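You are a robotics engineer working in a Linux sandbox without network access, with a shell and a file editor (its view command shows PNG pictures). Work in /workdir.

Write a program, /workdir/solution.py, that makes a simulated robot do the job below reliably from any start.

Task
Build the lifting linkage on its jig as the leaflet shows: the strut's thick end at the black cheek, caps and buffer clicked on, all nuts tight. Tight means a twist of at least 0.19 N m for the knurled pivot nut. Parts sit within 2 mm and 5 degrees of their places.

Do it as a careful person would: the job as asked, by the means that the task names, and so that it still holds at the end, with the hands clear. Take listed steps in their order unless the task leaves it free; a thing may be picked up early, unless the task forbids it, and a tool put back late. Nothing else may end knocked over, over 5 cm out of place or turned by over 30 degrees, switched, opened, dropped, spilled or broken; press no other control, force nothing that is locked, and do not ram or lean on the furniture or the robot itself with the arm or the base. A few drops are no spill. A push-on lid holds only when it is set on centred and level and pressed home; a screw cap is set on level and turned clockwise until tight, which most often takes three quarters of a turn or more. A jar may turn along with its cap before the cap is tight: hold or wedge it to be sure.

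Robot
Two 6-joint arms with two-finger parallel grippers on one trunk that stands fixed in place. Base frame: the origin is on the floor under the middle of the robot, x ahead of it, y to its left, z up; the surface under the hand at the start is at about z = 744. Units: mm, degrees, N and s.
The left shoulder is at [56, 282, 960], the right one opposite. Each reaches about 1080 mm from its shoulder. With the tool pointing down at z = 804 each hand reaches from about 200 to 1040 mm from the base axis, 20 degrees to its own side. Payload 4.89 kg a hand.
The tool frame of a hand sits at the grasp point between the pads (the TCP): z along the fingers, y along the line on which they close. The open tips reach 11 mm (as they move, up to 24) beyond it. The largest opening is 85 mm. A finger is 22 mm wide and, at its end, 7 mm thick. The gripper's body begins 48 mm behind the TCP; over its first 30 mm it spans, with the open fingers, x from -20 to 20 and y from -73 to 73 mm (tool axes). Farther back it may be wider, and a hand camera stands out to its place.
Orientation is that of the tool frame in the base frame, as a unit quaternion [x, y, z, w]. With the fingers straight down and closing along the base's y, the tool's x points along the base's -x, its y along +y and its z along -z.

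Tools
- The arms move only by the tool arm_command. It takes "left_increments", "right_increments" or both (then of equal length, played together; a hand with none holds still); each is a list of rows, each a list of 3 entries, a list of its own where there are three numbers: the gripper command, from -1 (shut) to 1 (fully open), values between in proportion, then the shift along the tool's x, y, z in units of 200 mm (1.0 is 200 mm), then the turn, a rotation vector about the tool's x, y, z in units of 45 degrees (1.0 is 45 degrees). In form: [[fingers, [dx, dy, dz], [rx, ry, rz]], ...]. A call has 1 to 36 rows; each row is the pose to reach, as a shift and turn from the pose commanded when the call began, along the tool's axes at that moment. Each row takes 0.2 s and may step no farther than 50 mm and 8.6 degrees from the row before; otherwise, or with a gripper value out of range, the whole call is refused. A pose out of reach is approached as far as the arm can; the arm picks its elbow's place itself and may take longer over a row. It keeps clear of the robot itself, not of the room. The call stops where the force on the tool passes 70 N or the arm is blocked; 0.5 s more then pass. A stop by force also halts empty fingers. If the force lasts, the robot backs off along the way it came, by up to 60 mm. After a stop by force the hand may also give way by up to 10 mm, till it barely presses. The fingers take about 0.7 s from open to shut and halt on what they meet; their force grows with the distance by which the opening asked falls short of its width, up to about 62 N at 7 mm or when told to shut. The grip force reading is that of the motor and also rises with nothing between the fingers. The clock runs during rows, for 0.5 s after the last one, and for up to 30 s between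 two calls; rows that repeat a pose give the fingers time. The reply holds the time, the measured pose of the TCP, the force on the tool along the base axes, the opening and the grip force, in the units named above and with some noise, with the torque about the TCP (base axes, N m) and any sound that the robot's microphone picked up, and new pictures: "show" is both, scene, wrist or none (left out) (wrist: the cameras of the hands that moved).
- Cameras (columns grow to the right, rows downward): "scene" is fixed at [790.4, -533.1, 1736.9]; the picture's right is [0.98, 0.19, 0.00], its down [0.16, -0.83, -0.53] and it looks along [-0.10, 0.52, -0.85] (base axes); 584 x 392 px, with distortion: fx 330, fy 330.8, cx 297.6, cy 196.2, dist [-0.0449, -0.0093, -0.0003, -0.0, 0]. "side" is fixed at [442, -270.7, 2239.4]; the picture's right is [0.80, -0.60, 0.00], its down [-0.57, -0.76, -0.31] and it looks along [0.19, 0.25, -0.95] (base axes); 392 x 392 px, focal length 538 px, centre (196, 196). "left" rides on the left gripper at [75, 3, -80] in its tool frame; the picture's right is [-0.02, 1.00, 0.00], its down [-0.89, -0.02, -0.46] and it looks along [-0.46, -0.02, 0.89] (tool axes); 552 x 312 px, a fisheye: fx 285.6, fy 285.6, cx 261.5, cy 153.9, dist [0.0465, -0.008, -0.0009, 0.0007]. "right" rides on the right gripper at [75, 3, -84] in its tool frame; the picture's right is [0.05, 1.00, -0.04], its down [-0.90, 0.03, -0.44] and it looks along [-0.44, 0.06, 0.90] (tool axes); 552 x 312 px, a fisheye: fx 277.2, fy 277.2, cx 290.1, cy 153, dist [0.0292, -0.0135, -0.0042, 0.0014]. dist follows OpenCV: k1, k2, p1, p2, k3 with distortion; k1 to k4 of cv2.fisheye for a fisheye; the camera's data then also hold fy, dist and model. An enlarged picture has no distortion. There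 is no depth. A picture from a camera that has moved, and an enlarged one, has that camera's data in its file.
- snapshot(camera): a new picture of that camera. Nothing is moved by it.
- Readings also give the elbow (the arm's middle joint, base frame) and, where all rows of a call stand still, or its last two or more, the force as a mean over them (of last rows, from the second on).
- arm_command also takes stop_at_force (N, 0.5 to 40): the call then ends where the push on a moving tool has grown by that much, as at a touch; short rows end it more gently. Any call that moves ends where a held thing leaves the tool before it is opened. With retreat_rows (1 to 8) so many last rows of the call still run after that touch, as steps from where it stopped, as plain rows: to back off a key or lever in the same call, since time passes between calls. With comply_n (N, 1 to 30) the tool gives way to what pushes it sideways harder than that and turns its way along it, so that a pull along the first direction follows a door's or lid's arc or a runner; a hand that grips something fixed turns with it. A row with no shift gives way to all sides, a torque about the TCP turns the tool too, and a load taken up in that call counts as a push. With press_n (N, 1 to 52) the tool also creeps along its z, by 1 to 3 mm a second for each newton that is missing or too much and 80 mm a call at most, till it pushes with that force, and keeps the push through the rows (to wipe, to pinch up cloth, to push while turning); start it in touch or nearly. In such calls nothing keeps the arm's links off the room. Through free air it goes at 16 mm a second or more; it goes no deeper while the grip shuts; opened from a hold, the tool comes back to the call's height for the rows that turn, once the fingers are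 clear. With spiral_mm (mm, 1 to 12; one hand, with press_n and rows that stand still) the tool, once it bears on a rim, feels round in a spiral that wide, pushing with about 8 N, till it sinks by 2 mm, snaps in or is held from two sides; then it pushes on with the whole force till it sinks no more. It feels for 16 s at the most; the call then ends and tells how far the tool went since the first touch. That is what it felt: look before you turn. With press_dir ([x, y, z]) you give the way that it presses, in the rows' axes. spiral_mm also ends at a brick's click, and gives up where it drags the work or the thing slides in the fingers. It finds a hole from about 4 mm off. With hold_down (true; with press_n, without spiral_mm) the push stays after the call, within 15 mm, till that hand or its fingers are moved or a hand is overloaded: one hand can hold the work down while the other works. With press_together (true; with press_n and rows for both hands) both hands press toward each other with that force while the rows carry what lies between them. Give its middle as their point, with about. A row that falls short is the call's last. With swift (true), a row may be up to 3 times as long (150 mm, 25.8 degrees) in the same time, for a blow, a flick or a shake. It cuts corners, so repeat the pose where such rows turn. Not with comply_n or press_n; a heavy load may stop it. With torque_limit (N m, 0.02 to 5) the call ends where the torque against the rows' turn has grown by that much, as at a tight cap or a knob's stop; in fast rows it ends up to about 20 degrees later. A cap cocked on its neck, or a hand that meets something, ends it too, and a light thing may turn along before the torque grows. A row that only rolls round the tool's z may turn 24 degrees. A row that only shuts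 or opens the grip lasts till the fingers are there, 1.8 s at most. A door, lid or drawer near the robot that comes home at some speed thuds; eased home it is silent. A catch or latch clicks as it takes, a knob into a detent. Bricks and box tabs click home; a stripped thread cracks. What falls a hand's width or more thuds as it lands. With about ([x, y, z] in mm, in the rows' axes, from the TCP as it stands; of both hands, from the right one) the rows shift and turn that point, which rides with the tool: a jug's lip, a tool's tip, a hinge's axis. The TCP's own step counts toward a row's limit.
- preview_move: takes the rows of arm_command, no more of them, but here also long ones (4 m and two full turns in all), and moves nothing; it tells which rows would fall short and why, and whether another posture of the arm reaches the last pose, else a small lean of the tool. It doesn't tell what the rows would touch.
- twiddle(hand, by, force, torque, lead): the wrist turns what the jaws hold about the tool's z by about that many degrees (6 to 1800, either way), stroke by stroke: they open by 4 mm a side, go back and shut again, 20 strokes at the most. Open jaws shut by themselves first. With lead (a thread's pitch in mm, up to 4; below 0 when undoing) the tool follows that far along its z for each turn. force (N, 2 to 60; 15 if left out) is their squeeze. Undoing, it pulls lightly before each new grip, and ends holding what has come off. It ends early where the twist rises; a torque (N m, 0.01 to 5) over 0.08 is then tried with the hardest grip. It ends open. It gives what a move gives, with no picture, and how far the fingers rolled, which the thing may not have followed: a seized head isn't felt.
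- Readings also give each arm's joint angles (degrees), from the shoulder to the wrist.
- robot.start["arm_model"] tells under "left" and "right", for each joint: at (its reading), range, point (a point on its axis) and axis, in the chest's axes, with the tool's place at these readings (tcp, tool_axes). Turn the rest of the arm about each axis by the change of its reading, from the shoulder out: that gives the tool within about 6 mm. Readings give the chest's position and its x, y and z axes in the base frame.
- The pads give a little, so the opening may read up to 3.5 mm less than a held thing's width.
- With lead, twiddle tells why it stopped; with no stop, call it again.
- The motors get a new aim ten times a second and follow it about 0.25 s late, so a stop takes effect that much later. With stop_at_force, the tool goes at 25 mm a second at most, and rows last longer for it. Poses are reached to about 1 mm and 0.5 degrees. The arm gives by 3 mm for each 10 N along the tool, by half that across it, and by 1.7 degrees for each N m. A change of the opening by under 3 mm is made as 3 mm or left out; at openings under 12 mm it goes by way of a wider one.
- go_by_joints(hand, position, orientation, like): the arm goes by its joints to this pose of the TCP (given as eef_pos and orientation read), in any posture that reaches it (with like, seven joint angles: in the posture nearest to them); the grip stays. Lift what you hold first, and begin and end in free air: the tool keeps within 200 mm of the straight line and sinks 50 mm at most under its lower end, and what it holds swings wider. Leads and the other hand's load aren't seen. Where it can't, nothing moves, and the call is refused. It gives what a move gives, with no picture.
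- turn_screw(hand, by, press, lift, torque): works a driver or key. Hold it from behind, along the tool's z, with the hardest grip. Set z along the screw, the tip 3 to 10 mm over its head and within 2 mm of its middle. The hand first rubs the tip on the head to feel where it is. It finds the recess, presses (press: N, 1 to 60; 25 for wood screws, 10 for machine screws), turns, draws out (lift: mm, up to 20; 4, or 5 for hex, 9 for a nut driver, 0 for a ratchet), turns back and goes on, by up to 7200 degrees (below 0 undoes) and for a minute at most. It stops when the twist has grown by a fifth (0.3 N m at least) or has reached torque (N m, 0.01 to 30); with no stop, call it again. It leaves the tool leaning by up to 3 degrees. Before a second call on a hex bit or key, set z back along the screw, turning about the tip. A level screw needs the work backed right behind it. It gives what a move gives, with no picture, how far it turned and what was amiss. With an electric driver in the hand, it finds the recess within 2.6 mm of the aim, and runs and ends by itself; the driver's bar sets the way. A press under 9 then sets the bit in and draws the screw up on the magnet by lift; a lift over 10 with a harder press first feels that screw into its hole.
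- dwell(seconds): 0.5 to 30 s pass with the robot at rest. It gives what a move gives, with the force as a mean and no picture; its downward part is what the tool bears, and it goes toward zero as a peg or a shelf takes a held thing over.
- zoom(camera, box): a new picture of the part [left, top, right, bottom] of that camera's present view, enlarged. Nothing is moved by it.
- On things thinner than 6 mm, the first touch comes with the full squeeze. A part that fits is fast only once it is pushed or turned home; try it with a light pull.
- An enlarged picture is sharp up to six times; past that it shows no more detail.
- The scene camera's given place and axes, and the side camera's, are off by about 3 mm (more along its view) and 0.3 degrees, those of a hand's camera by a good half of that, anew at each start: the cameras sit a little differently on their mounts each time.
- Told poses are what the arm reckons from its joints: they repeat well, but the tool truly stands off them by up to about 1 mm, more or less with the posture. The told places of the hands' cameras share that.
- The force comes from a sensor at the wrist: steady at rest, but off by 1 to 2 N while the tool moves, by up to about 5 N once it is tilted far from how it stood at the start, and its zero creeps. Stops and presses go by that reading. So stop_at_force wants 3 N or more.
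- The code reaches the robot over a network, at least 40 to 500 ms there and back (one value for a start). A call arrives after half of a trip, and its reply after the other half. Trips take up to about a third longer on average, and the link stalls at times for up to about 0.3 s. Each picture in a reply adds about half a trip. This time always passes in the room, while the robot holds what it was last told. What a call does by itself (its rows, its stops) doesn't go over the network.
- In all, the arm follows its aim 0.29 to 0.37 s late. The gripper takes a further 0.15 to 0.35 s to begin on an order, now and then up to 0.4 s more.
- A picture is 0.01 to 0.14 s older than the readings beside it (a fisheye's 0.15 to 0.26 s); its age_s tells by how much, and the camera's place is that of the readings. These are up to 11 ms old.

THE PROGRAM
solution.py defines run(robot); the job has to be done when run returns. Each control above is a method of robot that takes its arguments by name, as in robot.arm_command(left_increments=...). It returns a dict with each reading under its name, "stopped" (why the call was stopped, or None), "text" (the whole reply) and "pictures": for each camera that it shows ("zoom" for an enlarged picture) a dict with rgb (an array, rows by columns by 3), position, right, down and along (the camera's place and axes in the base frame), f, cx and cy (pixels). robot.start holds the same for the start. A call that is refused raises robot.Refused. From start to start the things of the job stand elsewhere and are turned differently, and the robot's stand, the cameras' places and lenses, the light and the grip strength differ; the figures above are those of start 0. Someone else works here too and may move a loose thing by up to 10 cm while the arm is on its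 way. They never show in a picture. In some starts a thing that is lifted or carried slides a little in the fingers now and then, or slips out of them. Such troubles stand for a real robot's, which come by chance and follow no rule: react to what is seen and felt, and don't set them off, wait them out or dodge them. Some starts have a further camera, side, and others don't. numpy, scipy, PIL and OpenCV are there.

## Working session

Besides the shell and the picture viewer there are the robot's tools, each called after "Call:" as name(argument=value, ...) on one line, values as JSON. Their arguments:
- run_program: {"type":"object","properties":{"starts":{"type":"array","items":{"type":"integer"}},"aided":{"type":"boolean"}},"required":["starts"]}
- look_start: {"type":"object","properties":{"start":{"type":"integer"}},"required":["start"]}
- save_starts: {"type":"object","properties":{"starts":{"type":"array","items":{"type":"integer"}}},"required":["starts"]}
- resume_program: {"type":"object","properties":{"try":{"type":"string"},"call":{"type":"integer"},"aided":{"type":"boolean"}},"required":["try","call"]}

Start 0 reads:
time: 0.0
left_eef_pos: [580.8, 268.5, 1081.1]
left_orientation: [0.001, 1.0, 0.0, 0.0]
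left_contact_force: [0.0, 0.0, 0.0]
left_wrist_torque: [0.0, 0.0, 0.0]
left_opening: 85.3
left_gripper_force: 0.1
left_joint angles: [1.9, 5.1, 0.0, 93.7, 98.8, 90.0, 1.8]
left_elbow: [97.9, 412.0, 1383.1]
right_eef_pos: [540.9, -148.0, 1083.7]
right_orientation: [0.0, 1.0, 0.0, 0.0]
right_contact_force: [0.0, 0.0, 0.0]
right_wrist_torque: [0.0, 0.0, 0.0]
right_opening: 85.3
right_gripper_force: 0.0
right_joint angles: [15.5, 6.5, 0.0, 91.8, 98.3, 90.0, 15.5]
right_elbow: [105.1, -400.0, 1382.1]
chest position: [-0.2, -0.1, 959.9]
chest axes: [[1.0, 0.0, 0.0], [0.0, 1.0, 0.0], [0.0, 0.0, 1.0]]
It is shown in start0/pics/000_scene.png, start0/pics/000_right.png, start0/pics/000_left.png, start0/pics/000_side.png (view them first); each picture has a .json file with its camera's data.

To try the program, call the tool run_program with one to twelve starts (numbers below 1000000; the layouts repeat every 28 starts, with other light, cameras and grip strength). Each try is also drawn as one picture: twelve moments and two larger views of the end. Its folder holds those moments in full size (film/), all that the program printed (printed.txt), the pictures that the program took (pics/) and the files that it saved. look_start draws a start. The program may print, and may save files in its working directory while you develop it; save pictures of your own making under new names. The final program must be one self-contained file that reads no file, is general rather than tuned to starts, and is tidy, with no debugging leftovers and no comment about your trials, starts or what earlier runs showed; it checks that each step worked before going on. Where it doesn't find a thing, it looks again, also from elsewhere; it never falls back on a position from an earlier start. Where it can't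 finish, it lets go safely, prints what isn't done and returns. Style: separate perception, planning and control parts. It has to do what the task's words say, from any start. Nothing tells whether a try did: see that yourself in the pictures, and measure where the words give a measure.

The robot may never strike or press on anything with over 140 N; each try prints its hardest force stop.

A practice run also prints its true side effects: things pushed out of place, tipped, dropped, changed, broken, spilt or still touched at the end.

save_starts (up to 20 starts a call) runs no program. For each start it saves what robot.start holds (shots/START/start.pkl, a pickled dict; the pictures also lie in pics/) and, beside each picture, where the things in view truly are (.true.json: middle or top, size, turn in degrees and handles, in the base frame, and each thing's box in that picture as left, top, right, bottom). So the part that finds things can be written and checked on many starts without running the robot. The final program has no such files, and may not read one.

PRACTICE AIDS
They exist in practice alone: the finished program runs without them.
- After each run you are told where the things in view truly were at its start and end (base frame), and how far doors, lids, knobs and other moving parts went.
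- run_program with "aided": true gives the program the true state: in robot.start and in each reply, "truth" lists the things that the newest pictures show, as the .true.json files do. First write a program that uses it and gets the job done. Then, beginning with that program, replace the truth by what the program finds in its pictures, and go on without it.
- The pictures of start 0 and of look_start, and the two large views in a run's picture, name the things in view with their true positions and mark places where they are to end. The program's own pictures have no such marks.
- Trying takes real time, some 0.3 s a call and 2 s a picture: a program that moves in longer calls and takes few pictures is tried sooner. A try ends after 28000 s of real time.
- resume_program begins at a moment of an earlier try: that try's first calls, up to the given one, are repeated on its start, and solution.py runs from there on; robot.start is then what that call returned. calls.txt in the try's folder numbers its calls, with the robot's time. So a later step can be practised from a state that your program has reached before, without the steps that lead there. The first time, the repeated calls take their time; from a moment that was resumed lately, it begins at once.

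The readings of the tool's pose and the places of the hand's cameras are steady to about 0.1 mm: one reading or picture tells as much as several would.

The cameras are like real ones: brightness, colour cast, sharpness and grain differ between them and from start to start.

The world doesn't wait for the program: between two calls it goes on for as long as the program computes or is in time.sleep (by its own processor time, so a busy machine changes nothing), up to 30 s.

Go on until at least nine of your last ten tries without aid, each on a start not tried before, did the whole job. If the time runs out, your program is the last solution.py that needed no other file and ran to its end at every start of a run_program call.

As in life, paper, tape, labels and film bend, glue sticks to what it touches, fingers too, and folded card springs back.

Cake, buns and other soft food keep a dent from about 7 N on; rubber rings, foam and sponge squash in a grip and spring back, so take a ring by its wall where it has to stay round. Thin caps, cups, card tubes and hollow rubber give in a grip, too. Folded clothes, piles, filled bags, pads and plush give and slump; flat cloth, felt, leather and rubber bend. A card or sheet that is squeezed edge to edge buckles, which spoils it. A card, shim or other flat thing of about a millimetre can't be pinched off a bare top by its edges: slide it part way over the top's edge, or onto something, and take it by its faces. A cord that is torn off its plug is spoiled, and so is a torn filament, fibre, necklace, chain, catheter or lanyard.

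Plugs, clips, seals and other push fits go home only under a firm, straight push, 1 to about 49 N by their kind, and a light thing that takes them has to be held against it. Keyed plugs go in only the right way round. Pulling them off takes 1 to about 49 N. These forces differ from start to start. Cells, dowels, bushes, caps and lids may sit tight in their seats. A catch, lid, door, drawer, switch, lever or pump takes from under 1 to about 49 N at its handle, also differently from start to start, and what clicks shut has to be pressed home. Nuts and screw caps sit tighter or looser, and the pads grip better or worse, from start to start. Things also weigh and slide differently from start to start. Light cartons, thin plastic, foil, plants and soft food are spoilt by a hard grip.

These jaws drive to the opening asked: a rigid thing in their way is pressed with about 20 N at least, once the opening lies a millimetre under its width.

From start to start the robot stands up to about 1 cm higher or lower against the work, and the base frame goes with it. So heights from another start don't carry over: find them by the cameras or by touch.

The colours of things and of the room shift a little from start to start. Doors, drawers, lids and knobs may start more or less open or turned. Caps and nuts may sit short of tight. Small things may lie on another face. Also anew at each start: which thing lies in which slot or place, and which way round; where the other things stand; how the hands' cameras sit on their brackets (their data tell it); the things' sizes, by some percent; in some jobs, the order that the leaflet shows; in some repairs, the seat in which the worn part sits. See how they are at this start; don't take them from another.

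```bash
cd /workdir; ls -laR . | head -50; for f in start0/pics/*.json; do echo $f; cat $f; echo; done
```

```text
.:
total 16
drwxr-xr-x  4 agent agent 4096 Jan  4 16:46 .
drwxr-xr-x 22 root  root  4096 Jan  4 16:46 ..
drwxr-xr-x  2 agent agent 4096 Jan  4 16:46 pics
drwxr-xr-x  3 agent agent 4096 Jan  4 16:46 start0

./pics:
total 8
drwxr-xr-x 2 agent agent 4096 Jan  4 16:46 .
drwxr-xr-x 4 agent agent 4096 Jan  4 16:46 ..

./start0:
total 12
drwxr-xr-x 3 agent agent 4096 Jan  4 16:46 .
drwxr-xr-x 4 agent agent 4096 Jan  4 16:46 ..
drwxr-xr-x 2 agent agent 4096 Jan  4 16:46 pics

./start0/pics:
total 1180
drwxr-xr-x 2 agent agent   4096 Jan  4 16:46 .
drwxr-xr-x 3 agent agent   4096 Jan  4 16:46 ..
-rw-r--r-- 1 agent agent    272 Jan  1  1970 000_left.json
-rw-r--r-- 1 agent agent 266692 Jan  1  1970 000_left.png
-rw-r--r-- 1 agent agent    274 Jan  1  1970 000_right.json
-rw-r--r-- 1 agent agent 252843 Jan  1  1970 000_right.png
-rw-r--r-- 1 agent agent    272 Jan  1  1970 000_scene.json
-rw-r--r-- 1 agent agent 389132 Jan  1  1970 000_scene.png
-rw-r--r-- 1 agent agent    197 Jan  1  1970 000_side.json
-rw-r--r-- 1 agent agent 263357 Jan  1  1970 000_side.png
start0/pics/000_left.json
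{"position": [506.6, 272.7, 1162.1], "right": [0.027, 0.9996, -0.0044], "down": [0.8854, -0.0219, 0.4644], "along": [0.464, -0.0165, -0.8857], "f": 285.6, "cx": 261.5, "cy": 153.9, "fy": 285.6, "dist": [0.0465, -0.008, -0.0009, 0.0007], "model": "fisheye", "age_s": 0.183}
start0/pics/000_right.json
{"position": [464.6, -143.8, 1167.4], "right": [-0.0524, 0.9977, 0.0439], "down": [0.8953, 0.0275, 0.4446], "along": [0.4424, 0.0626, -0.8947], "f": 277.2, "cx": 290.1, "cy": 153.0, "fy": 277.2, "dist": [0.0292, -0.0135, -0.0042, 0.0014], "model": "fisheye", "age_s": 0.203}
start0/pics/000_scene.json
{"position": [790.4, -533.1, 1736.9], "right": [0.9818, 0.1901, 0.0], "down": [0.161, -0.8316, -0.5315], "along": [-0.101, 0.5218, -0.8471], "f": 330.0, "cx": 297.6, "cy": 196.2, "fy": 330.8, "dist": [-0.0449, -0.0093, -0.0003, -0.0, 0], "model": "radial", "age_s": 0.037}
start0/pics/000_side.json
{"position": [442.0, -270.7, 2239.4], "right": [0.8029, -0.5962, 0.0], "down": [-0.5667, -0.7632, -0.3105], "along": [0.1851, 0.2493, -0.9506], "f": 538.5, "cx": 196.0, "cy": 196.0, "age_s": 0.047}
```

View /workdir/start0/pics/000_scene.png

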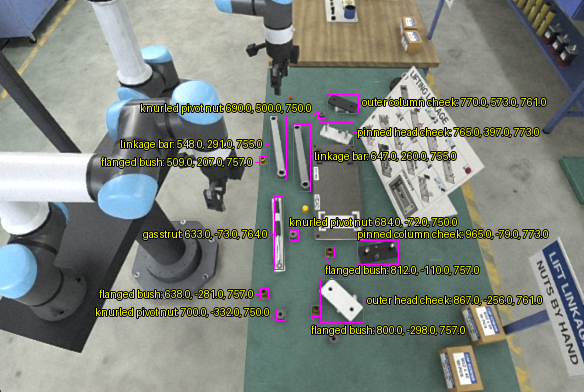

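View /workdir/start0/pics/000_right.png

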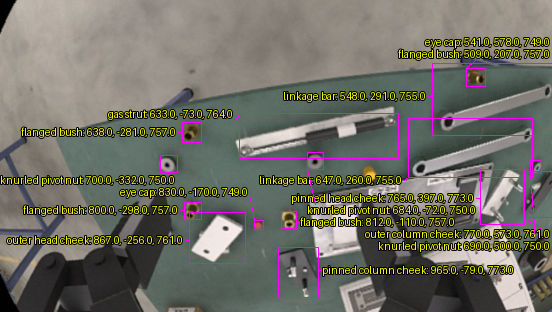

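View /workdir/start0/pics/000_left.png

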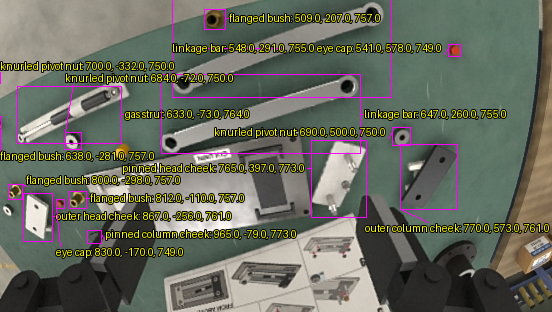

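View /workdir/start0/pics/000_side.png

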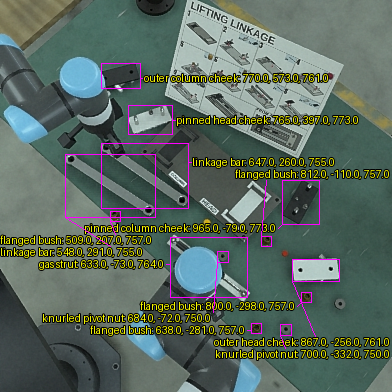

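Call:
save_starts(starts=[0,1,2,3,4,5,6,7,8,9,10,11,12,13])

```text
shots/0: start.pkl, pics/000_scene.true.json, pics/000_right.true.json, pics/000_left.true.json, pics/000_side.true.json
shots/1: start.pkl, pics/000_scene.true.json, pics/000_right.true.json, pics/000_left.true.json, pics/000_side.true.json
shots/2: start.pkl, pics/000_scene.true.json, pics/000_right.true.json, pics/000_left.true.json, pics/000_side.true.json
shots/3: start.pkl, pics/000_scene.true.json, pics/000_right.true.json, pics/000_left.true.json, pics/000_side.true.json
shots/4: start.pkl, pics/000_scene.true.json, pics/000_right.true.json, pics/000_left.true.json, pics/000_side.true.json
shots/5: start.pkl, pics/000_scene.true.json, pics/000_right.true.json, pics/000_left.true.json, pics/000_side.true.json
shots/6: start.pkl, pics/000_scene.true.json, pics/000_right.true.json, pics/000_left.true.json, pics/000_side.true.json
shots/7: start.pkl, pics/000_scene.true.json, pics/000_right.true.json, pics/000_left.true.json, pics/000_side.true.json
shots/8: start.pkl, pics/000_scene.true.json, pics/000_right.true.json, pics/000_left.true.json, pics/000_side.true.json
shots/9: start.pkl, pics/000_scene.true.json, pics/000_right.true.json, pics/000_left.true.json, pics/000_side.true.json
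shots/10: start.pkl, pics/000_scene.true.json, pics/000_right.true.json, pics/000_left.true.json, pics/000_side.true.json
shots/11: start.pkl, pics/000_scene.true.json, pics/000_right.true.json, pics/000_left.true.json, pics/000_side.true.json
shots/12: start.pkl, pics/000_scene.true.json, pics/000_right.true.json, pics/000_left.true.json, pics/000_side.true.json
shots/13: start.pkl, pics/000_scene.true.json, pics/000_right.true.json, pics/000_left.true.json, pics/000_side.true.json
```

```bash
cd /workdir; nproc; free -g; python3 -c "
import sys, numpy, scipy, cv2, PIL; print(sys.version, numpy.__version__, scipy.__version__, cv2.__version__, PIL.__version__)"; pip list 2>/dev/null
```

```text
2
               total        used        free      shared  buff/cache   available
Mem:               3           0           3           0           0           3
Swap:              0           0           0
3.13.15 (main, Aug  5 2026, 12:25:43) [GCC 15.3.0] 2.3.5 1.16.1 4.12.0 12.3.0
```

```bash
cd /workdir; ls -R shots/0; cat shots/0/pics/000_scene.true.json; echo; cat shots/0/pics/000_left.true.json; python3 -c "
import pickle
d=pickle.load(open('shots/0/start.pkl','rb'))
for k,v in d.items():
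    if k=='pictures':
        for c,p in v.items(): print(c,{a:(b.shape if a=='rgb' else b) for a,b in p.items()})
    else: print(k,v)
"
```

```text
shots/0:
pics
start.pkl

shots/0/pics:
000_left.json
000_left.png
000_left.true.json
000_right.json
000_right.png
000_right.true.json
000_scene.json
000_scene.png
000_scene.true.json
000_side.json
000_side.png
000_side.true.json
{"time_s": 0.0, "things": [{"name": "pinned column cheek", "centre": [965.0, -79.0, 773.0], "size": [56.0, 124.0, 56.0], "yaw": -68.0, "tilt": 0, "foot_top_z": [744.0, 801.0], "box": [357, 240, 398, 264]}, {"name": "outer column cheek", "centre": [770.0, 573.0, 761.0], "size": [56.0, 124.0, 8.0], "yaw": -110.0, "tilt": 0, "foot_top_z": [757.0, 765.0], "box": [327, 94, 358, 113]}, {"name": "flanged bush", "centre": [800.0, -298.0, 757.0], "size": [28.0, 28.0, 26.0], "yaw": -162.0, "tilt": 0, "foot_top_z": [744.0, 770.0], "box": [311, 305, 321, 316]}, {"name": "flanged bush", "centre": [509.0, 207.0, 757.0], "size": [28.0, 28.0, 26.0], "yaw": 39.0, "tilt": 0, "foot_top_z": [744.0, 770.0], "box": [259, 156, 267, 165]}, {"name": "pinned head cheek", "centre": [765.0, 397.0, 773.0], "size": [56.0, 124.0, 56.0], "yaw": -106.0, "tilt": 0, "foot_top_z": [744.0, 801.0], "box": [319, 122, 353, 145]}, {"name": "outer head cheek", "centre": [867.0, -256.0, 761.0], "size": [56.0, 124.0, 8.0], "yaw": -124.0, "tilt": 0, "foot_top_z": [757.0, 765.0], "box": [320, 279, 363, 322]}, {"name": "flanged bush", "centre": [812.0, -110.0, 757.0], "size": [28.0, 28.0, 26.0], "yaw": 148.0, "tilt": 0, "foot_top_z": [744.0, 770.0], "box": [325, 247, 334, 257]}, {"name": "flanged bush", "centre": [638.0, -281.0, 757.0], "size": [28.0, 28.0, 26.0], "yaw": 179.0, "tilt": 0, "foot_top_z": [744.0, 770.0], "box": [260, 288, 268, 299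]}, {"name": "gas strut", "centre": [633.0, -73.0, 764.0], "size": [263.0, 19.0, 19.0], "yaw": -75.0, "tilt": 0, "foot_top_z": [755.0, 774.0], "box": [274, 196, 283, 269]}, {"name": "linkage bar", "centre": [548.0, 291.0, 755.0], "size": [313.0, 33.0, 22.0], "yaw": -70.0, "tilt": 0, "foot_top_z": [744.0, 766.0], "box": [269, 115, 286, 179]}, {"name": "linkage bar", "centre": [647.0, 260.0, 755.0], "size": [313.0, 33.0, 22.0], "yaw": -73.0, "tilt": 0, "foot_top_z": [744.0, 766.0], "box": [293, 124, 310, 191]}, {"name": "eye cap", "centre": [541.0, 578.0, 749.0], "size": [16.0, 16.0, 10.0], "yaw": 20.0, "tilt": 0, "foot_top_z": [744.0, 754.0]}, {"name": "knurled pivot nut", "centre": [690.0, 500.0, 750.0], "size": [28.0, 28.0, 12.0], "yaw": 56.0, "tilt": 0, "foot_top_z": [744.0, 756.0], "box": [318, 111, 325, 118]}, {"name": "knurled pivot nut", "centre": [684.0, -72.0, 750.0], "size": [28.0, 28.0, 12.0], "yaw": 57.0, "tilt": 0, "foot_top_z": [744.0, 756.0], "box": [289, 230, 298, 240]}, {"name": "eye cap", "centre": [830.0, -170.0, 749.0], "size": [16.0, 16.0, 10.0], "yaw": -177.0, "tilt": 0, "foot_top_z": [744.0, 754.0]}, {"name": "knurled pivot nut", "centre": [700.0, -332.0, 750.0], "size": [28.0, 28.0, 12.0], "yaw": 117.0, "tilt": 0, "foot_top_z": [744.0, 756.0], "box": [276, 309, 285, 320]}]}
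{"time_s": 0.0, "things": [{"name": "pinned column cheek", "centre": [965.0, -79.0, 773.0], "size": [56.0, 124.0, 56.0], "yaw": -68.0, "tilt": 0, "foot_top_z": [744.0, 801.0], "box": [87, 230, 101, 243]}, {"name": "outer column cheek", "centre": [770.0, 573.0, 761.0], "size": [56.0, 124.0, 8.0], "yaw": -110.0, "tilt": 0, "foot_top_z": [757.0, 765.0], "box": [400, 144, 457, 209]}, {"name": "flanged bush", "centre": [800.0, -298.0, 757.0], "size": [28.0, 28.0, 26.0], "yaw": -162.0, "tilt": 0, "foot_top_z": [744.0, 770.0], "box": [8, 184, 22, 199]}, {"name": "flanged bush", "centre": [509.0, 207.0, 757.0], "size": [28.0, 28.0, 26.0], "yaw": 39.0, "tilt": 0, "foot_top_z": [744.0, 770.0], "box": [204, 9, 225, 29]}, {"name": "pinned head cheek", "centre": [765.0, 397.0, 773.0], "size": [56.0, 124.0, 56.0], "yaw": -106.0, "tilt": 0, "foot_top_z": [744.0, 801.0], "box": [311, 140, 366, 217]}, {"name": "outer head cheek", "centre": [867.0, -256.0, 761.0], "size": [56.0, 124.0, 8.0], "yaw": -124.0, "tilt": 0, "foot_top_z": [757.0, 765.0], "box": [23, 193, 52, 241]}, {"name": "flanged bush", "centre": [812.0, -110.0, 757.0], "size": [28.0, 28.0, 26.0], "yaw": 148.0, "tilt": 0, "foot_top_z": [744.0, 770.0], "box": [69, 191, 86, 208]}, {"name": "flanged bush", "centre": [638.0, -281.0, 757.0], "size": [28.0, 28.0, 26.0], "yaw": 179.0, "tilt": 0, "foot_top_z": [744.0, 770.0], "box": [-14, 116, 1, 132]}, {"name": "gas strut", "centre": [633.0, -73.0, 764.0], "size": [263.0, 19.0, 19.0], "yaw": -75.0, "tilt": 0, "foot_top_z": [755.0, 774.0], "box": [17, 86, 121, 143]}, {"name": "linkage bar", "centre": [548.0, 291.0, 755.0], "size": [313.0, 33.0, 22.0], "yaw": -70.0, "tilt": 0, "foot_top_z": [744.0, 766.0], "box": [172, -1, 391, 97]}, {"name": "linkage bar", "centre": [647.0, 260.0, 755.0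], "size": [313.0, 33.0, 22.0], "yaw": -73.0, "tilt": 0, "foot_top_z": [744.0, 766.0], "box": [161, 74, 360, 153]}, {"name": "eye cap", "centre": [541.0, 578.0, 749.0], "size": [16.0, 16.0, 10.0], "yaw": 20.0, "tilt": 0, "foot_top_z": [744.0, 754.0], "box": [448, 44, 460, 56]}, {"name": "knurled pivot nut", "centre": [690.0, 500.0, 750.0], "size": [28.0, 28.0, 12.0], "yaw": 56.0, "tilt": 0, "foot_top_z": [744.0, 756.0], "box": [392, 127, 410, 145]}, {"name": "knurled pivot nut", "centre": [684.0, -72.0, 750.0], "size": [28.0, 28.0, 12.0], "yaw": 57.0, "tilt": 0, "foot_top_z": [744.0, 756.0], "box": [65, 132, 81, 149]}, {"name": "eye cap", "centre": [830.0, -170.0, 749.0], "size": [16.0, 16.0, 10.0], "yaw": -177.0, "tilt": 0, "foot_top_z": [744.0, 754.0], "box": [56, 199, 64, 208]}, {"name": "knurled pivot nut", "centre": [700.0, -332.0, 750.0], "size": [28.0, 28.0, 12.0], "yaw": 117.0, "tilt": 0, "foot_top_z": [744.0, 756.0], "box": [-15, 144, -3, 159]}]}stopped None
text time: 0.0
left_eef_pos: [580.8, 268.5, 1081.1]
left_orientation: [0.001, 1.0, 0.0, 0.0]
left_contact_force: [0.0, 0.0, 0.0]
left_wrist_torque: [0.0, 0.0, 0.0]
left_opening: 85.3
left_gripper_force: 0.1
left_joint angles: [1.9, 5.1, 0.0, 93.7, 98.8, 90.0, 1.8]
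left_elbow: [97.9, 412.0, 1383.1]
right_eef_pos: [540.9, -148.0, 1083.7]
right_orientation: [0.0, 1.0, 0.0, 0.0]
right_contact_force: [0.0, 0.0, 0.0]
right_wrist_torque: [0.0, 0.0, 0.0]
right_opening: 85.3
right_gripper_force: 0.0
right_joint angles: [15.5, 6.5, 0.0, 91.8, 98.3, 90.0, 15.5]
right_elbow: [105.1, -400.0, 1382.1]
chest position: [-0.2, -0.1, 959.9]
chest axes: [[1.0, 0.0, 0.0], [0.0, 1.0, 0.0], [0.0, 0.0, 1.0]]
time 0.0
left_eef_pos [580.8, 268.5, 1081.1]
left_orientation [0.001, 1.0, 0.0, 0.0]
left_contact_force [0.0, 0.0, 0.0]
left_wrist_torque [0.0, 0.0, 0.0]
left_opening 85.3
left_gripper_force 0.1
left_joint angles [1.9, 5.1, 0.0, 93.7, 98.8, 90.0, 1.8]
left_elbow [97.9, 412.0, 1383.1]
right_eef_pos [540.9, -148.0, 1083.7]
right_orientation [0.0, 1.0, 0.0, 0.0]
right_contact_force [0.0, 0.0, 0.0]
right_wrist_torque [0.0, 0.0, 0.0]
right_opening 85.3
right_gripper_force 0.0
right_joint angles [15.5, 6.5, 0.0, 91.8, 98.3, 90.0, 15.5]
right_elbow [105.1, -400.0, 1382.1]
chest position [-0.2, -0.1, 959.9]
chest axes [[1.0, 0.0, 0.0], [0.0, 1.0, 0.0], [0.0, 0.0, 1.0]]
scene {'position': array([ 790.4, -533.1, 1736.9]), 'right': array([0.9818, 0.1901, 0.    ]), 'down': array([ 0.161 , -0.8316, -0.5315]), 'along': array([-0.101 ,  0.5218, -0.8471]), 'f': 330.0, 'cx': 297.6, 'cy': 196.2, 'fy': 330.8, 'dist': array([-0.0449, -0.0093, -0.0003, -0.    ,  0.    ]), 'model': 'radial', 'age_s': 0.037, 'rgb': (392, 584, 3)}
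right {'position': array([ 464.6, -143.8, 1167.4]), 'right': array([-0.0524,  0.9977,  0.0439]), 'down': array([0.8953, 0.0275, 0.4446]), 'along': array([ 0.4424,  0.0626, -0.8947]), 'f': 277.2, 'cx': 290.1, 'cy': 153.0, 'fy': 277.2, 'dist': array([ 0.0292, -0.0135, -0.0042,  0.0014]), 'model': 'fisheye', 'age_s': 0.203, 'rgb': (312, 552, 3)}
left {'position': array([ 506.6,  272.7, 1162.1]), 'right': array([ 0.027 ,  0.9996, -0.0044]), 'down': array([ 0.8854, -0.0219,  0.4644]), 'along': array([ 0.464 , -0.0165, -0.8857]), 'f': 285.6, 'cx': 261.5, 'cy': 153.9, 'fy': 285.6, 'dist': array([ 0.0465, -0.008 , -0.0009,  0.0007]), 'model': 'fisheye', 'age_s': 0.183, 'rgb': (312, 552, 3)}
side {'position': array([ 442. , -270.7, 2239.4]), 'right': array([ 0.8029, -0.5962,  0.    ]), 'down': array([-0.5667, -0.7632, -0.3105]), 'along': array([ 0.1851,  0.2493, -0.9506]), 'f': 538.5, 'cx': 196.0, 'cy': 196.0, 'age_s': 0.047, 'rgb': (392, 392, 3)}
arm_model {'left': {'at': [1.91, 5.15, 0.0, 93.66, 98.8, 89.99, 1.78], 'range': [[-170.0, 170.0], [-95.0, 112.0], [0.0, 0.0], [2.0, 164.0], [-66.0, 273.0], [-170.0, 170.0], [-175.0, 175.0]], 'point': [[60.0, 420.0, 0.0], [55.4, 282.1, 0.0], [55.4, 282.1, 0.0], [97.9, 411.7, 423.3], [485.0, 398.8, 363.2], [480.8, 271.9, 363.2], [580.7, 268.5, 263.2]], 'axis': [[0.0, 0.0, -1.0], [0.0334, 0.9994, 0.0], [0.0, 0.0, 0.0], [0.0334, 0.9994, 0.0], [-0.0334, -0.9994, 0.0], [0.9994, -0.0334, -0.0002], [0.0002, 0.0002, 1.0]], 'slides': [False, False, False, False, False, False, False], 'tcp': [580.7, 268.5, 121.2], 'tool_axes': [[-1.0, 0.0023, 0.0002], [0.0023, 1.0, -0.0002], [-0.0002, -0.0002, -1.0]]}, 'right': {'at': [15.45, 6.51, 0.0, 91.78, 98.26, 89.99, 15.48], 'range': [[-170.0, 170.0], [-95.0, 112.0], [0.0, 0.0], [2.0, 164.0], [-66.0, 273.0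], [-170.0, 170.0], [-175.0, 175.0]], 'point': [[60.0, -420.0, 0.0], [23.2, -287.0, 0.0], [23.2, -287.0, 0.0], [104.6, -400.4, 422.3], [478.5, -297.1, 365.8], [444.6, -174.7, 365.8], [541.0, -148.0, 265.7]], 'axis': [[0.0, 0.0, 1.0], [-0.2664, 0.9639, 0.0], [0.0, 0.0, 0.0], [-0.2664, 0.9639, 0.0], [0.2664, -0.9639, 0.0], [-0.9639, -0.2664, 0.0004], [-0.0004, 0.0001, -1.0]], 'slides': [False, False, False, False, False, False, False], 'tcp': [540.9, -148.0, 123.7], 'tool_axes': [[-1.0, 0.0005, 0.0004], [0.0005, 1.0, 0.0001], [-0.0004, 0.0001, -1.0]]}}
```

Call:
save_starts(starts=[14,15,16,17,18,19])

```text
shots/14: start.pkl, pics/000_scene.true.json, pics/000_right.true.json, pics/000_left.true.json, pics/000_side.true.json
shots/15: start.pkl, pics/000_scene.true.json, pics/000_right.true.json, pics/000_left.true.json, pics/000_side.true.json
shots/16: start.pkl, pics/000_scene.true.json, pics/000_right.true.json, pics/000_left.true.json, pics/000_side.true.json
shots/17: start.pkl, pics/000_scene.true.json, pics/000_right.true.json, pics/000_left.true.json, pics/000_side.true.json
shots/18: start.pkl, pics/000_scene.true.json, pics/000_right.true.json, pics/000_left.true.json, pics/000_side.true.json
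shots/19: start.pkl, pics/000_scene.true.json, pics/000_right.true.json, pics/000_left.true.json, pics/000_side.true.json
```

```bash
cd /workdir; cat > solution.py <<'EOF'
def run(robot):
    print([k for k in dir(robot) if not k.startswith('_')])
    def z(cam, box):
        r = robot.zoom(camera=cam, box=box)
        p = r['pictures']['zoom']
        print(cam, box, {a:(b.shape if a=='rgb' else b) for a,b in p.items()})
        print(r['text'])
    z('side',[165,0,345,170])
    z('side',[175,10,255,80])
    z('side',[245,25,335,105])
    z('side',[165,50,250,135])
    z('side',[230,80,325,170])
    z('side',[140,120,290,245])
    z('scene',[240,80,420,360])
    z('left',[150,140,380,312])
    z('left',[150,0,400,160])
    z('right',[230,100,410,190])
    z('right',[150,110,330,300])
    z('left',[300,110,480,230])
EOF
```

```text
(no output)
```

Call:
run_program(starts=[0])

```text
start 0: the program ran to its end; ended at 2 s after 12 calls; force stops 0; side effects: none; picture: runs/003_start0/film.png
truly, at the start (base frame, mm): pinned column cheek middle [965.0, -79.0, 773.0], turned -68.0 degrees; outer column cheek middle [770.0, 573.0, 761.0], turned -110.0 degrees; flanged bush middle [800.0, -298.0, 757.0], turned -162.0 degrees; flanged bush middle [509.0, 207.0, 757.0], turned 39.0 degrees; pinned head cheek middle [765.0, 397.0, 773.0], turned -106.0 degrees; outer head cheek middle [867.0, -256.0, 761.0], turned -124.0 degrees; flanged bush middle [812.0, -110.0, 757.0], turned 148.0 degrees; flanged bush middle [638.0, -281.0, 757.0], turned 179.0 degrees; gas strut middle [633.0, -73.0, 764.0], turned -75.0 degrees; linkage bar middle [548.0, 291.0, 755.0], turned -70.0 degrees; linkage bar middle [647.0, 260.0, 755.0], turned -73.0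 degrees; eye cap middle [541.0, 578.0, 749.0], turned 20.0 degrees; knurled pivot nut middle [690.0, 500.0, 750.0], turned 56.0 degrees; knurled pivot nut middle [684.0, -72.0, 750.0], turned 57.0 degrees; eye cap middle [830.0, -170.0, 749.0], turned -177.0 degrees; knurled pivot nut middle [700.0, -332.0, 750.0], turned 117.0 degrees
truly, at the end (base frame, mm): pinned column cheek middle [965.0, -79.0, 773.0], turned -68.0 degrees; outer column cheek middle [770.0, 573.0, 761.0], turned -110.0 degrees; flanged bush middle [800.0, -298.0, 757.0], turned -162.0 degrees; flanged bush middle [509.0, 207.0, 757.0], turned 39.0 degrees; pinned head cheek middle [765.0, 397.0, 773.0], turned -106.0 degrees; outer head cheek middle [867.0, -256.0, 761.0], turned -124.0 degrees; flanged bush middle [812.0, -110.0, 757.0], turned 148.0 degrees; flanged bush middle [638.0, -281.0, 757.0], turned 179.0 degrees; gas strut middle [633.0, -73.0, 764.0], turned -75.0 degrees; linkage bar middle [548.0, 291.0, 755.0], turned -70.0 degrees; linkage bar middle [647.0, 260.0, 755.0], turned -73.0 degrees; eye cap middle [541.0, 578.0, 749.0], turned 20.0 degrees; knurled pivot nut middle [690.0, 500.0, 750.0], turned 56.0 degrees; knurled pivot nut middle [684.0, -72.0, 750.0], turned 57.0 degrees; eye cap middle [830.0, -170.0, 749.0], turned -177.0 degrees; knurled pivot nut middle [700.0, -332.0, 750.0], turned 117.0 degrees
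'down': array([-0.5667, -0.7632, -0.3105]), 'along': array([ 0.1851,  0.2493, -0.9506]), 'f': 2222.0, 'cx': -140.3, 'cy': 489.0, 'age_s': 0.037, 'rgb': (392, 392, 3)}
4.13 times; it has an f, cx and cy of its own
side [140, 120, 290, 245] {'position': array([ 442. , -270.7, 2239.4]), 'right': array([ 0.8029, -0.5962,  0.    ]), 'down': array([-0.5667, -0.7632, -0.3105]), 'along': array([ 0.1851,  0.2493, -0.9506]), 'f': 1407.3, 'cx': 146.3, 'cy': 231.3, 'age_s': 0.05, 'rgb': (392, 392, 3)}
2.61 times; it has an f, cx and cy of its own
scene [240, 80, 420, 360] {'position': array([ 790.4, -533.1, 1736.9]), 'right': array([0.9818, 0.1901, 0.    ]), 'down': array([ 0.161 , -0.8316, -0.5315]), 'along': array([-0.101 ,  0.5218, -0.8471]), 'f': 454.8, 'cx': 246.1, 'cy': 161.6, 'age_s': 0.043, 'rgb': (391, 584, 3)}
1.38 times; it has an f, cx and cy of its own
left [150, 140, 380, 312] {'position': array([ 506.6,  272.7, 1162.1]), 'right': array([ 0.027 ,  0.9996, -0.0045]), 'down': array([ 0.8854, -0.0219,  0.4643]), 'along': array([ 0.464 , -0.0165, -0.8857]), 'f': 590.2, 'cx': 266.5, 'cy': 100.5, 'age_s': 0.179, 'rgb': (552, 552, 3)}
2.07 times; it has an f, cx and cy of its own
left [150, 0, 400, 160] {'position': array([ 506.6,  272.7, 1162.1]), 'right': array([ 0.027 ,  0.9996, -0.0045]), 'down': array([ 0.8854, -0.0218,  0.4644]), 'along': array([ 0.464 , -0.0165, -0.8857]), 'f': 539.2, 'cx': 241.9, 'cy': 441.9, 'age_s': 0.202, 'rgb': (552, 552, 3)}
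1.89 times; it has an f, cx and cy of its own
right [230, 100, 410, 190] {'position': array([ 464.6, -143.8, 1167.3]), 'right': array([-0.0525,  0.9977,  0.0439]), 'down': array([0.8953, 0.0276, 0.4446]), 'along': array([ 0.4424,  0.0627, -0.8947]), 'f': 803.1, 'cx': 178.7, 'cy': 301.0, 'age_s': 0.203, 'rgb': (552, 552, 3)}
2.90 times; it has an f, cx and cy of its own
right [150, 110, 330, 300] {'position': array([ 464.6, -143.8, 1167.4]), 'right': array([-0.0525,  0.9977,  0.0439]), 'down': array([0.8953, 0.0275, 0.4447]), 'along': array([ 0.4424,  0.0627, -0.8946]), 'f': 681.0, 'cx': 429.5, 'cy': 115.6, 'age_s': 0.206, 'rgb': (552, 552, 3)}
2.46 times; it has an f, cx and cy of its own
left [300, 110, 480, 230] {'position': array([ 506.6,  272.7, 1162.1]), 'right': array([ 0.027 ,  0.9996, -0.0045]), 'down': array([ 0.8854, -0.0218,  0.4644]), 'along': array([ 0.464 , -0.0165, -0.8857]), 'f': 675.6, 'cx': -91.9, 'cy': 227.2, 'age_s': 0.209, 'rgb': (552, 552, 3)}
2.37 times; it has an f, cx and cy of its own
```

```bash
cd /workdir; ls -R runs/003_start0 | head -80; cat runs/003_start0/calls.txt; head -c 1500 runs/003_start0/printed.txt
```

```text
runs/003_start0:
calls.txt
film
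film.png
pics
printed.txt
solution.py

runs/003_start0/film:
00_0s.png
01_0s.png
02_0s.png
03_0s.png
04_0s.png
05_0s.png
06_2s.png
07_2s.png
08_2s.png
09_2s.png
10_2s.png
11_2s.png

runs/003_start0/pics:
000_left.json
000_left.png
000_right.json
000_right.png
000_scene.json
000_scene.png
000_side.json
000_side.png
001_zoom.json
001_zoom.png
002_zoom.json
002_zoom.png
003_zoom.json
003_zoom.png
004_zoom.json
004_zoom.png
005_zoom.json
005_zoom.png
006_zoom.json
006_zoom.png
007_zoom.json
007_zoom.png
008_zoom.json
008_zoom.png
009_zoom.json
009_zoom.png
010_zoom.json
010_zoom.png
011_zoom.json
011_zoom.png
012_zoom.json
012_zoom.png
1 0.1 s zoom
2 0.2 s zoom
3 0.4 s zoom
4 0.6 s zoom
5 0.8 s zoom
6 1.0 s zoom
7 1.1 s zoom
8 1.3 s zoom
9 1.5 s zoom
10 1.7 s zoom
11 1.9 s zoom
12 2.1 s zoom
['Refused', 'start']
side [165, 0, 345, 170] {'position': array([ 442. , -270.7, 2239.4]), 'right': array([ 0.8029, -0.5962,  0.    ]), 'down': array([-0.5667, -0.7632, -0.3105]), 'along': array([ 0.1851,  0.2493, -0.9506]), 'f': 1172.7, 'cx': 67.5, 'cy': 426.8, 'age_s': 0.05, 'rgb': (392, 392, 3)}
2.18 times; it has an f, cx and cy of its own
side [175, 10, 255, 80] {'position': array([ 442. , -270.7, 2239.4]), 'right': array([ 0.8029, -0.5962,  0.    ]), 'down': array([-0.5667, -0.7632, -0.3105]), 'along': array([ 0.1851,  0.2493, -0.9506]), 'f': 2638.7, 'cx': 102.9, 'cy': 935.9, 'age_s': 0.03, 'rgb': (392, 392, 3)}
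4.90 times; it has an f, cx and cy of its own
side [245, 25, 335, 105] {'position': array([ 442. , -270.7, 2239.4]), 'right': array([ 0.8029, -0.5962,  0.    ]), 'down': array([-0.5667, -0.7632, -0.3105]), 'along': array([ 0.1851,  0.2493, -0.9506]), 'f': 2345.5, 'cx': -213.4, 'cy': 766.6, 'age_s': 0.043, 'rgb': (392, 392, 3)}
4.36 times; it has an f, cx and cy of its own
side [165, 50, 250, 135] {'position': array([ 442. , -270.7, 2239.4]), 'right': array([ 0.8029, -0.5962,  0.    ]), 'down': array([-0.5667, -0.7632, -0.3105]), 'along': array([ 0.1851,  0.2493, -0.9506]), 'f': 2483.5, 'cx': 143.0, 'cy': 673.3, 'age_s': 0.057, 'rgb': (392, 392, 3)}
4.61 times; it has an f, cx and cy of its own
side [230, 80, 325, 170] {'position': array([ 442. , -270.7, 2239.4]), 'right': array([ 0.8029, -0.5962,  0.    ]), 'down': array([-0.5667, -0.7632, -0.3105]), 'along': ar
```

View /workdir/runs/003_start0/film.png

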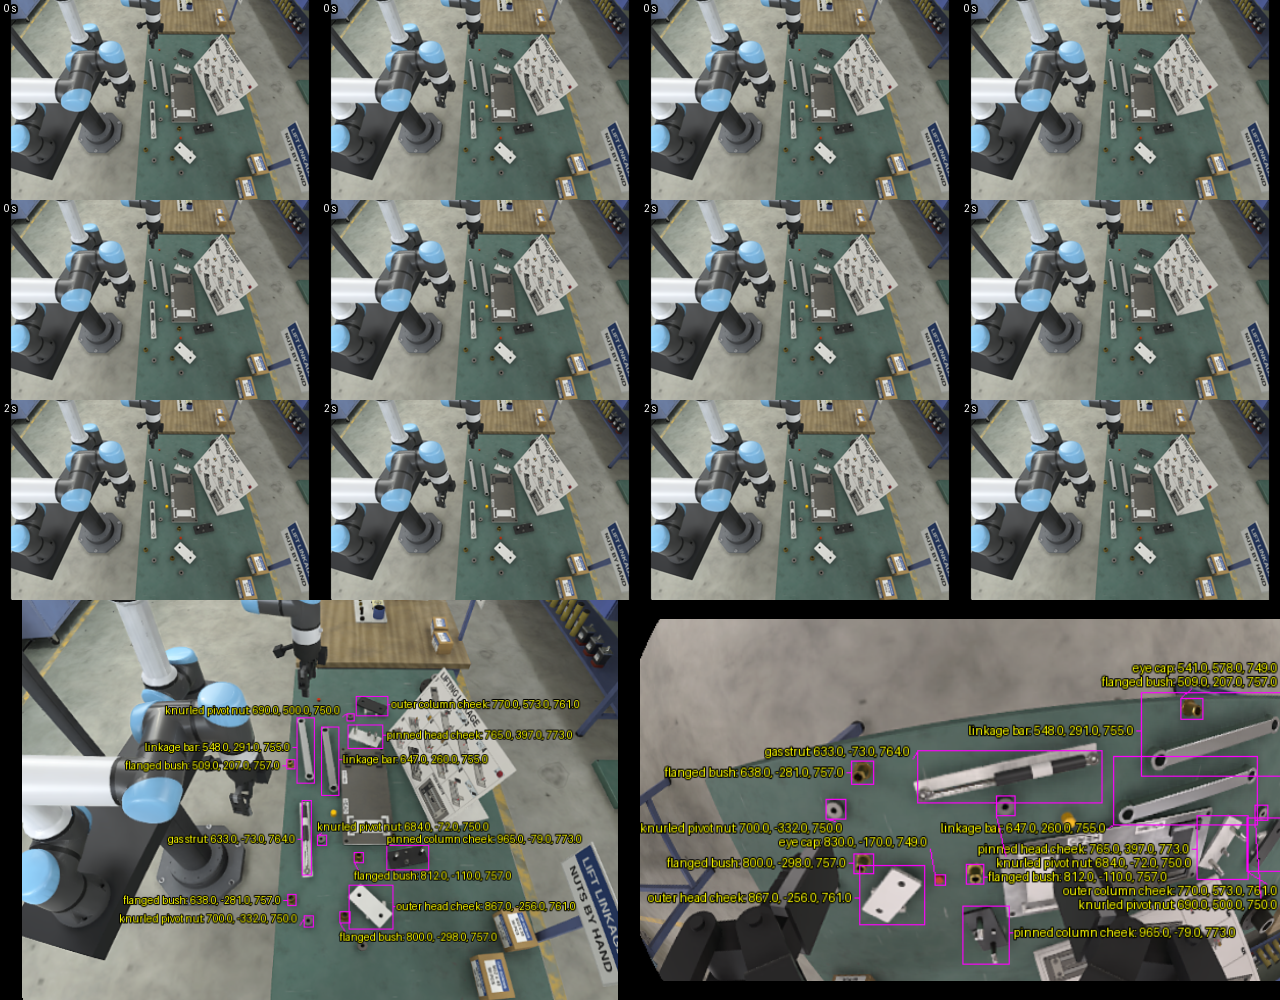

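```bash
cd /workdir; mkdir -p tools view; cat > tools/mont.py <<'EOF'
import sys, cv2, numpy as np
def mont(files, out, cols=3, scale=1.0, label=True):
    ims=[cv2.imread(f) if isinstance(f,str) else f for f in files]
    ims=[cv2.resize(i,None,fx=scale,fy=scale,interpolation=cv2.INTER_CUBIC if scale>1 else cv2.INTER_AREA) for i in ims]
    h=max(i.shape[0] for i in ims); w=max(i.shape[1] for i in ims)
    rows=(len(ims)+cols-1)//cols
    M=np.zeros((rows*h,cols*w,3),np.uint8)
    for k,i in enumerate(ims):
        r,c=divmod(k,cols)
        M[r*h:r*h+i.shape[0],c*w:c*w+i.shape[1]]=i
        if label and isinstance(files[k],str):
            cv2.putText(M,'/'.join(files[k].split('/')[-3:]).replace('/pics',''),(c*w+3,r*h+14),0,0.45,(0,255,255),1)
    cv2.imwrite(out,M)
if __name__=='__main__':
    mont(sys.argv[4:],sys.argv[1],int(sys.argv[2]),float(sys.argv[3]))
EOF
P=runs/003_start0/pics; python3 tools/mont.py view/a.png 2 2 $P/002_zoom.png $P/003_zoom.png $P/004_zoom.png $P/005_zoom.png;  python3 tools/mont.py view/b.png 3 1.1 $P/006_zoom.png $P/008_zoom.png $P/009_zoom.png $P/010_zoom.png $P/011_zoom.png $P/012_zoom.png; python3 tools/mont.py view/c.png 1 3 $P/001_zoom.png
```

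```text
(no output)
```

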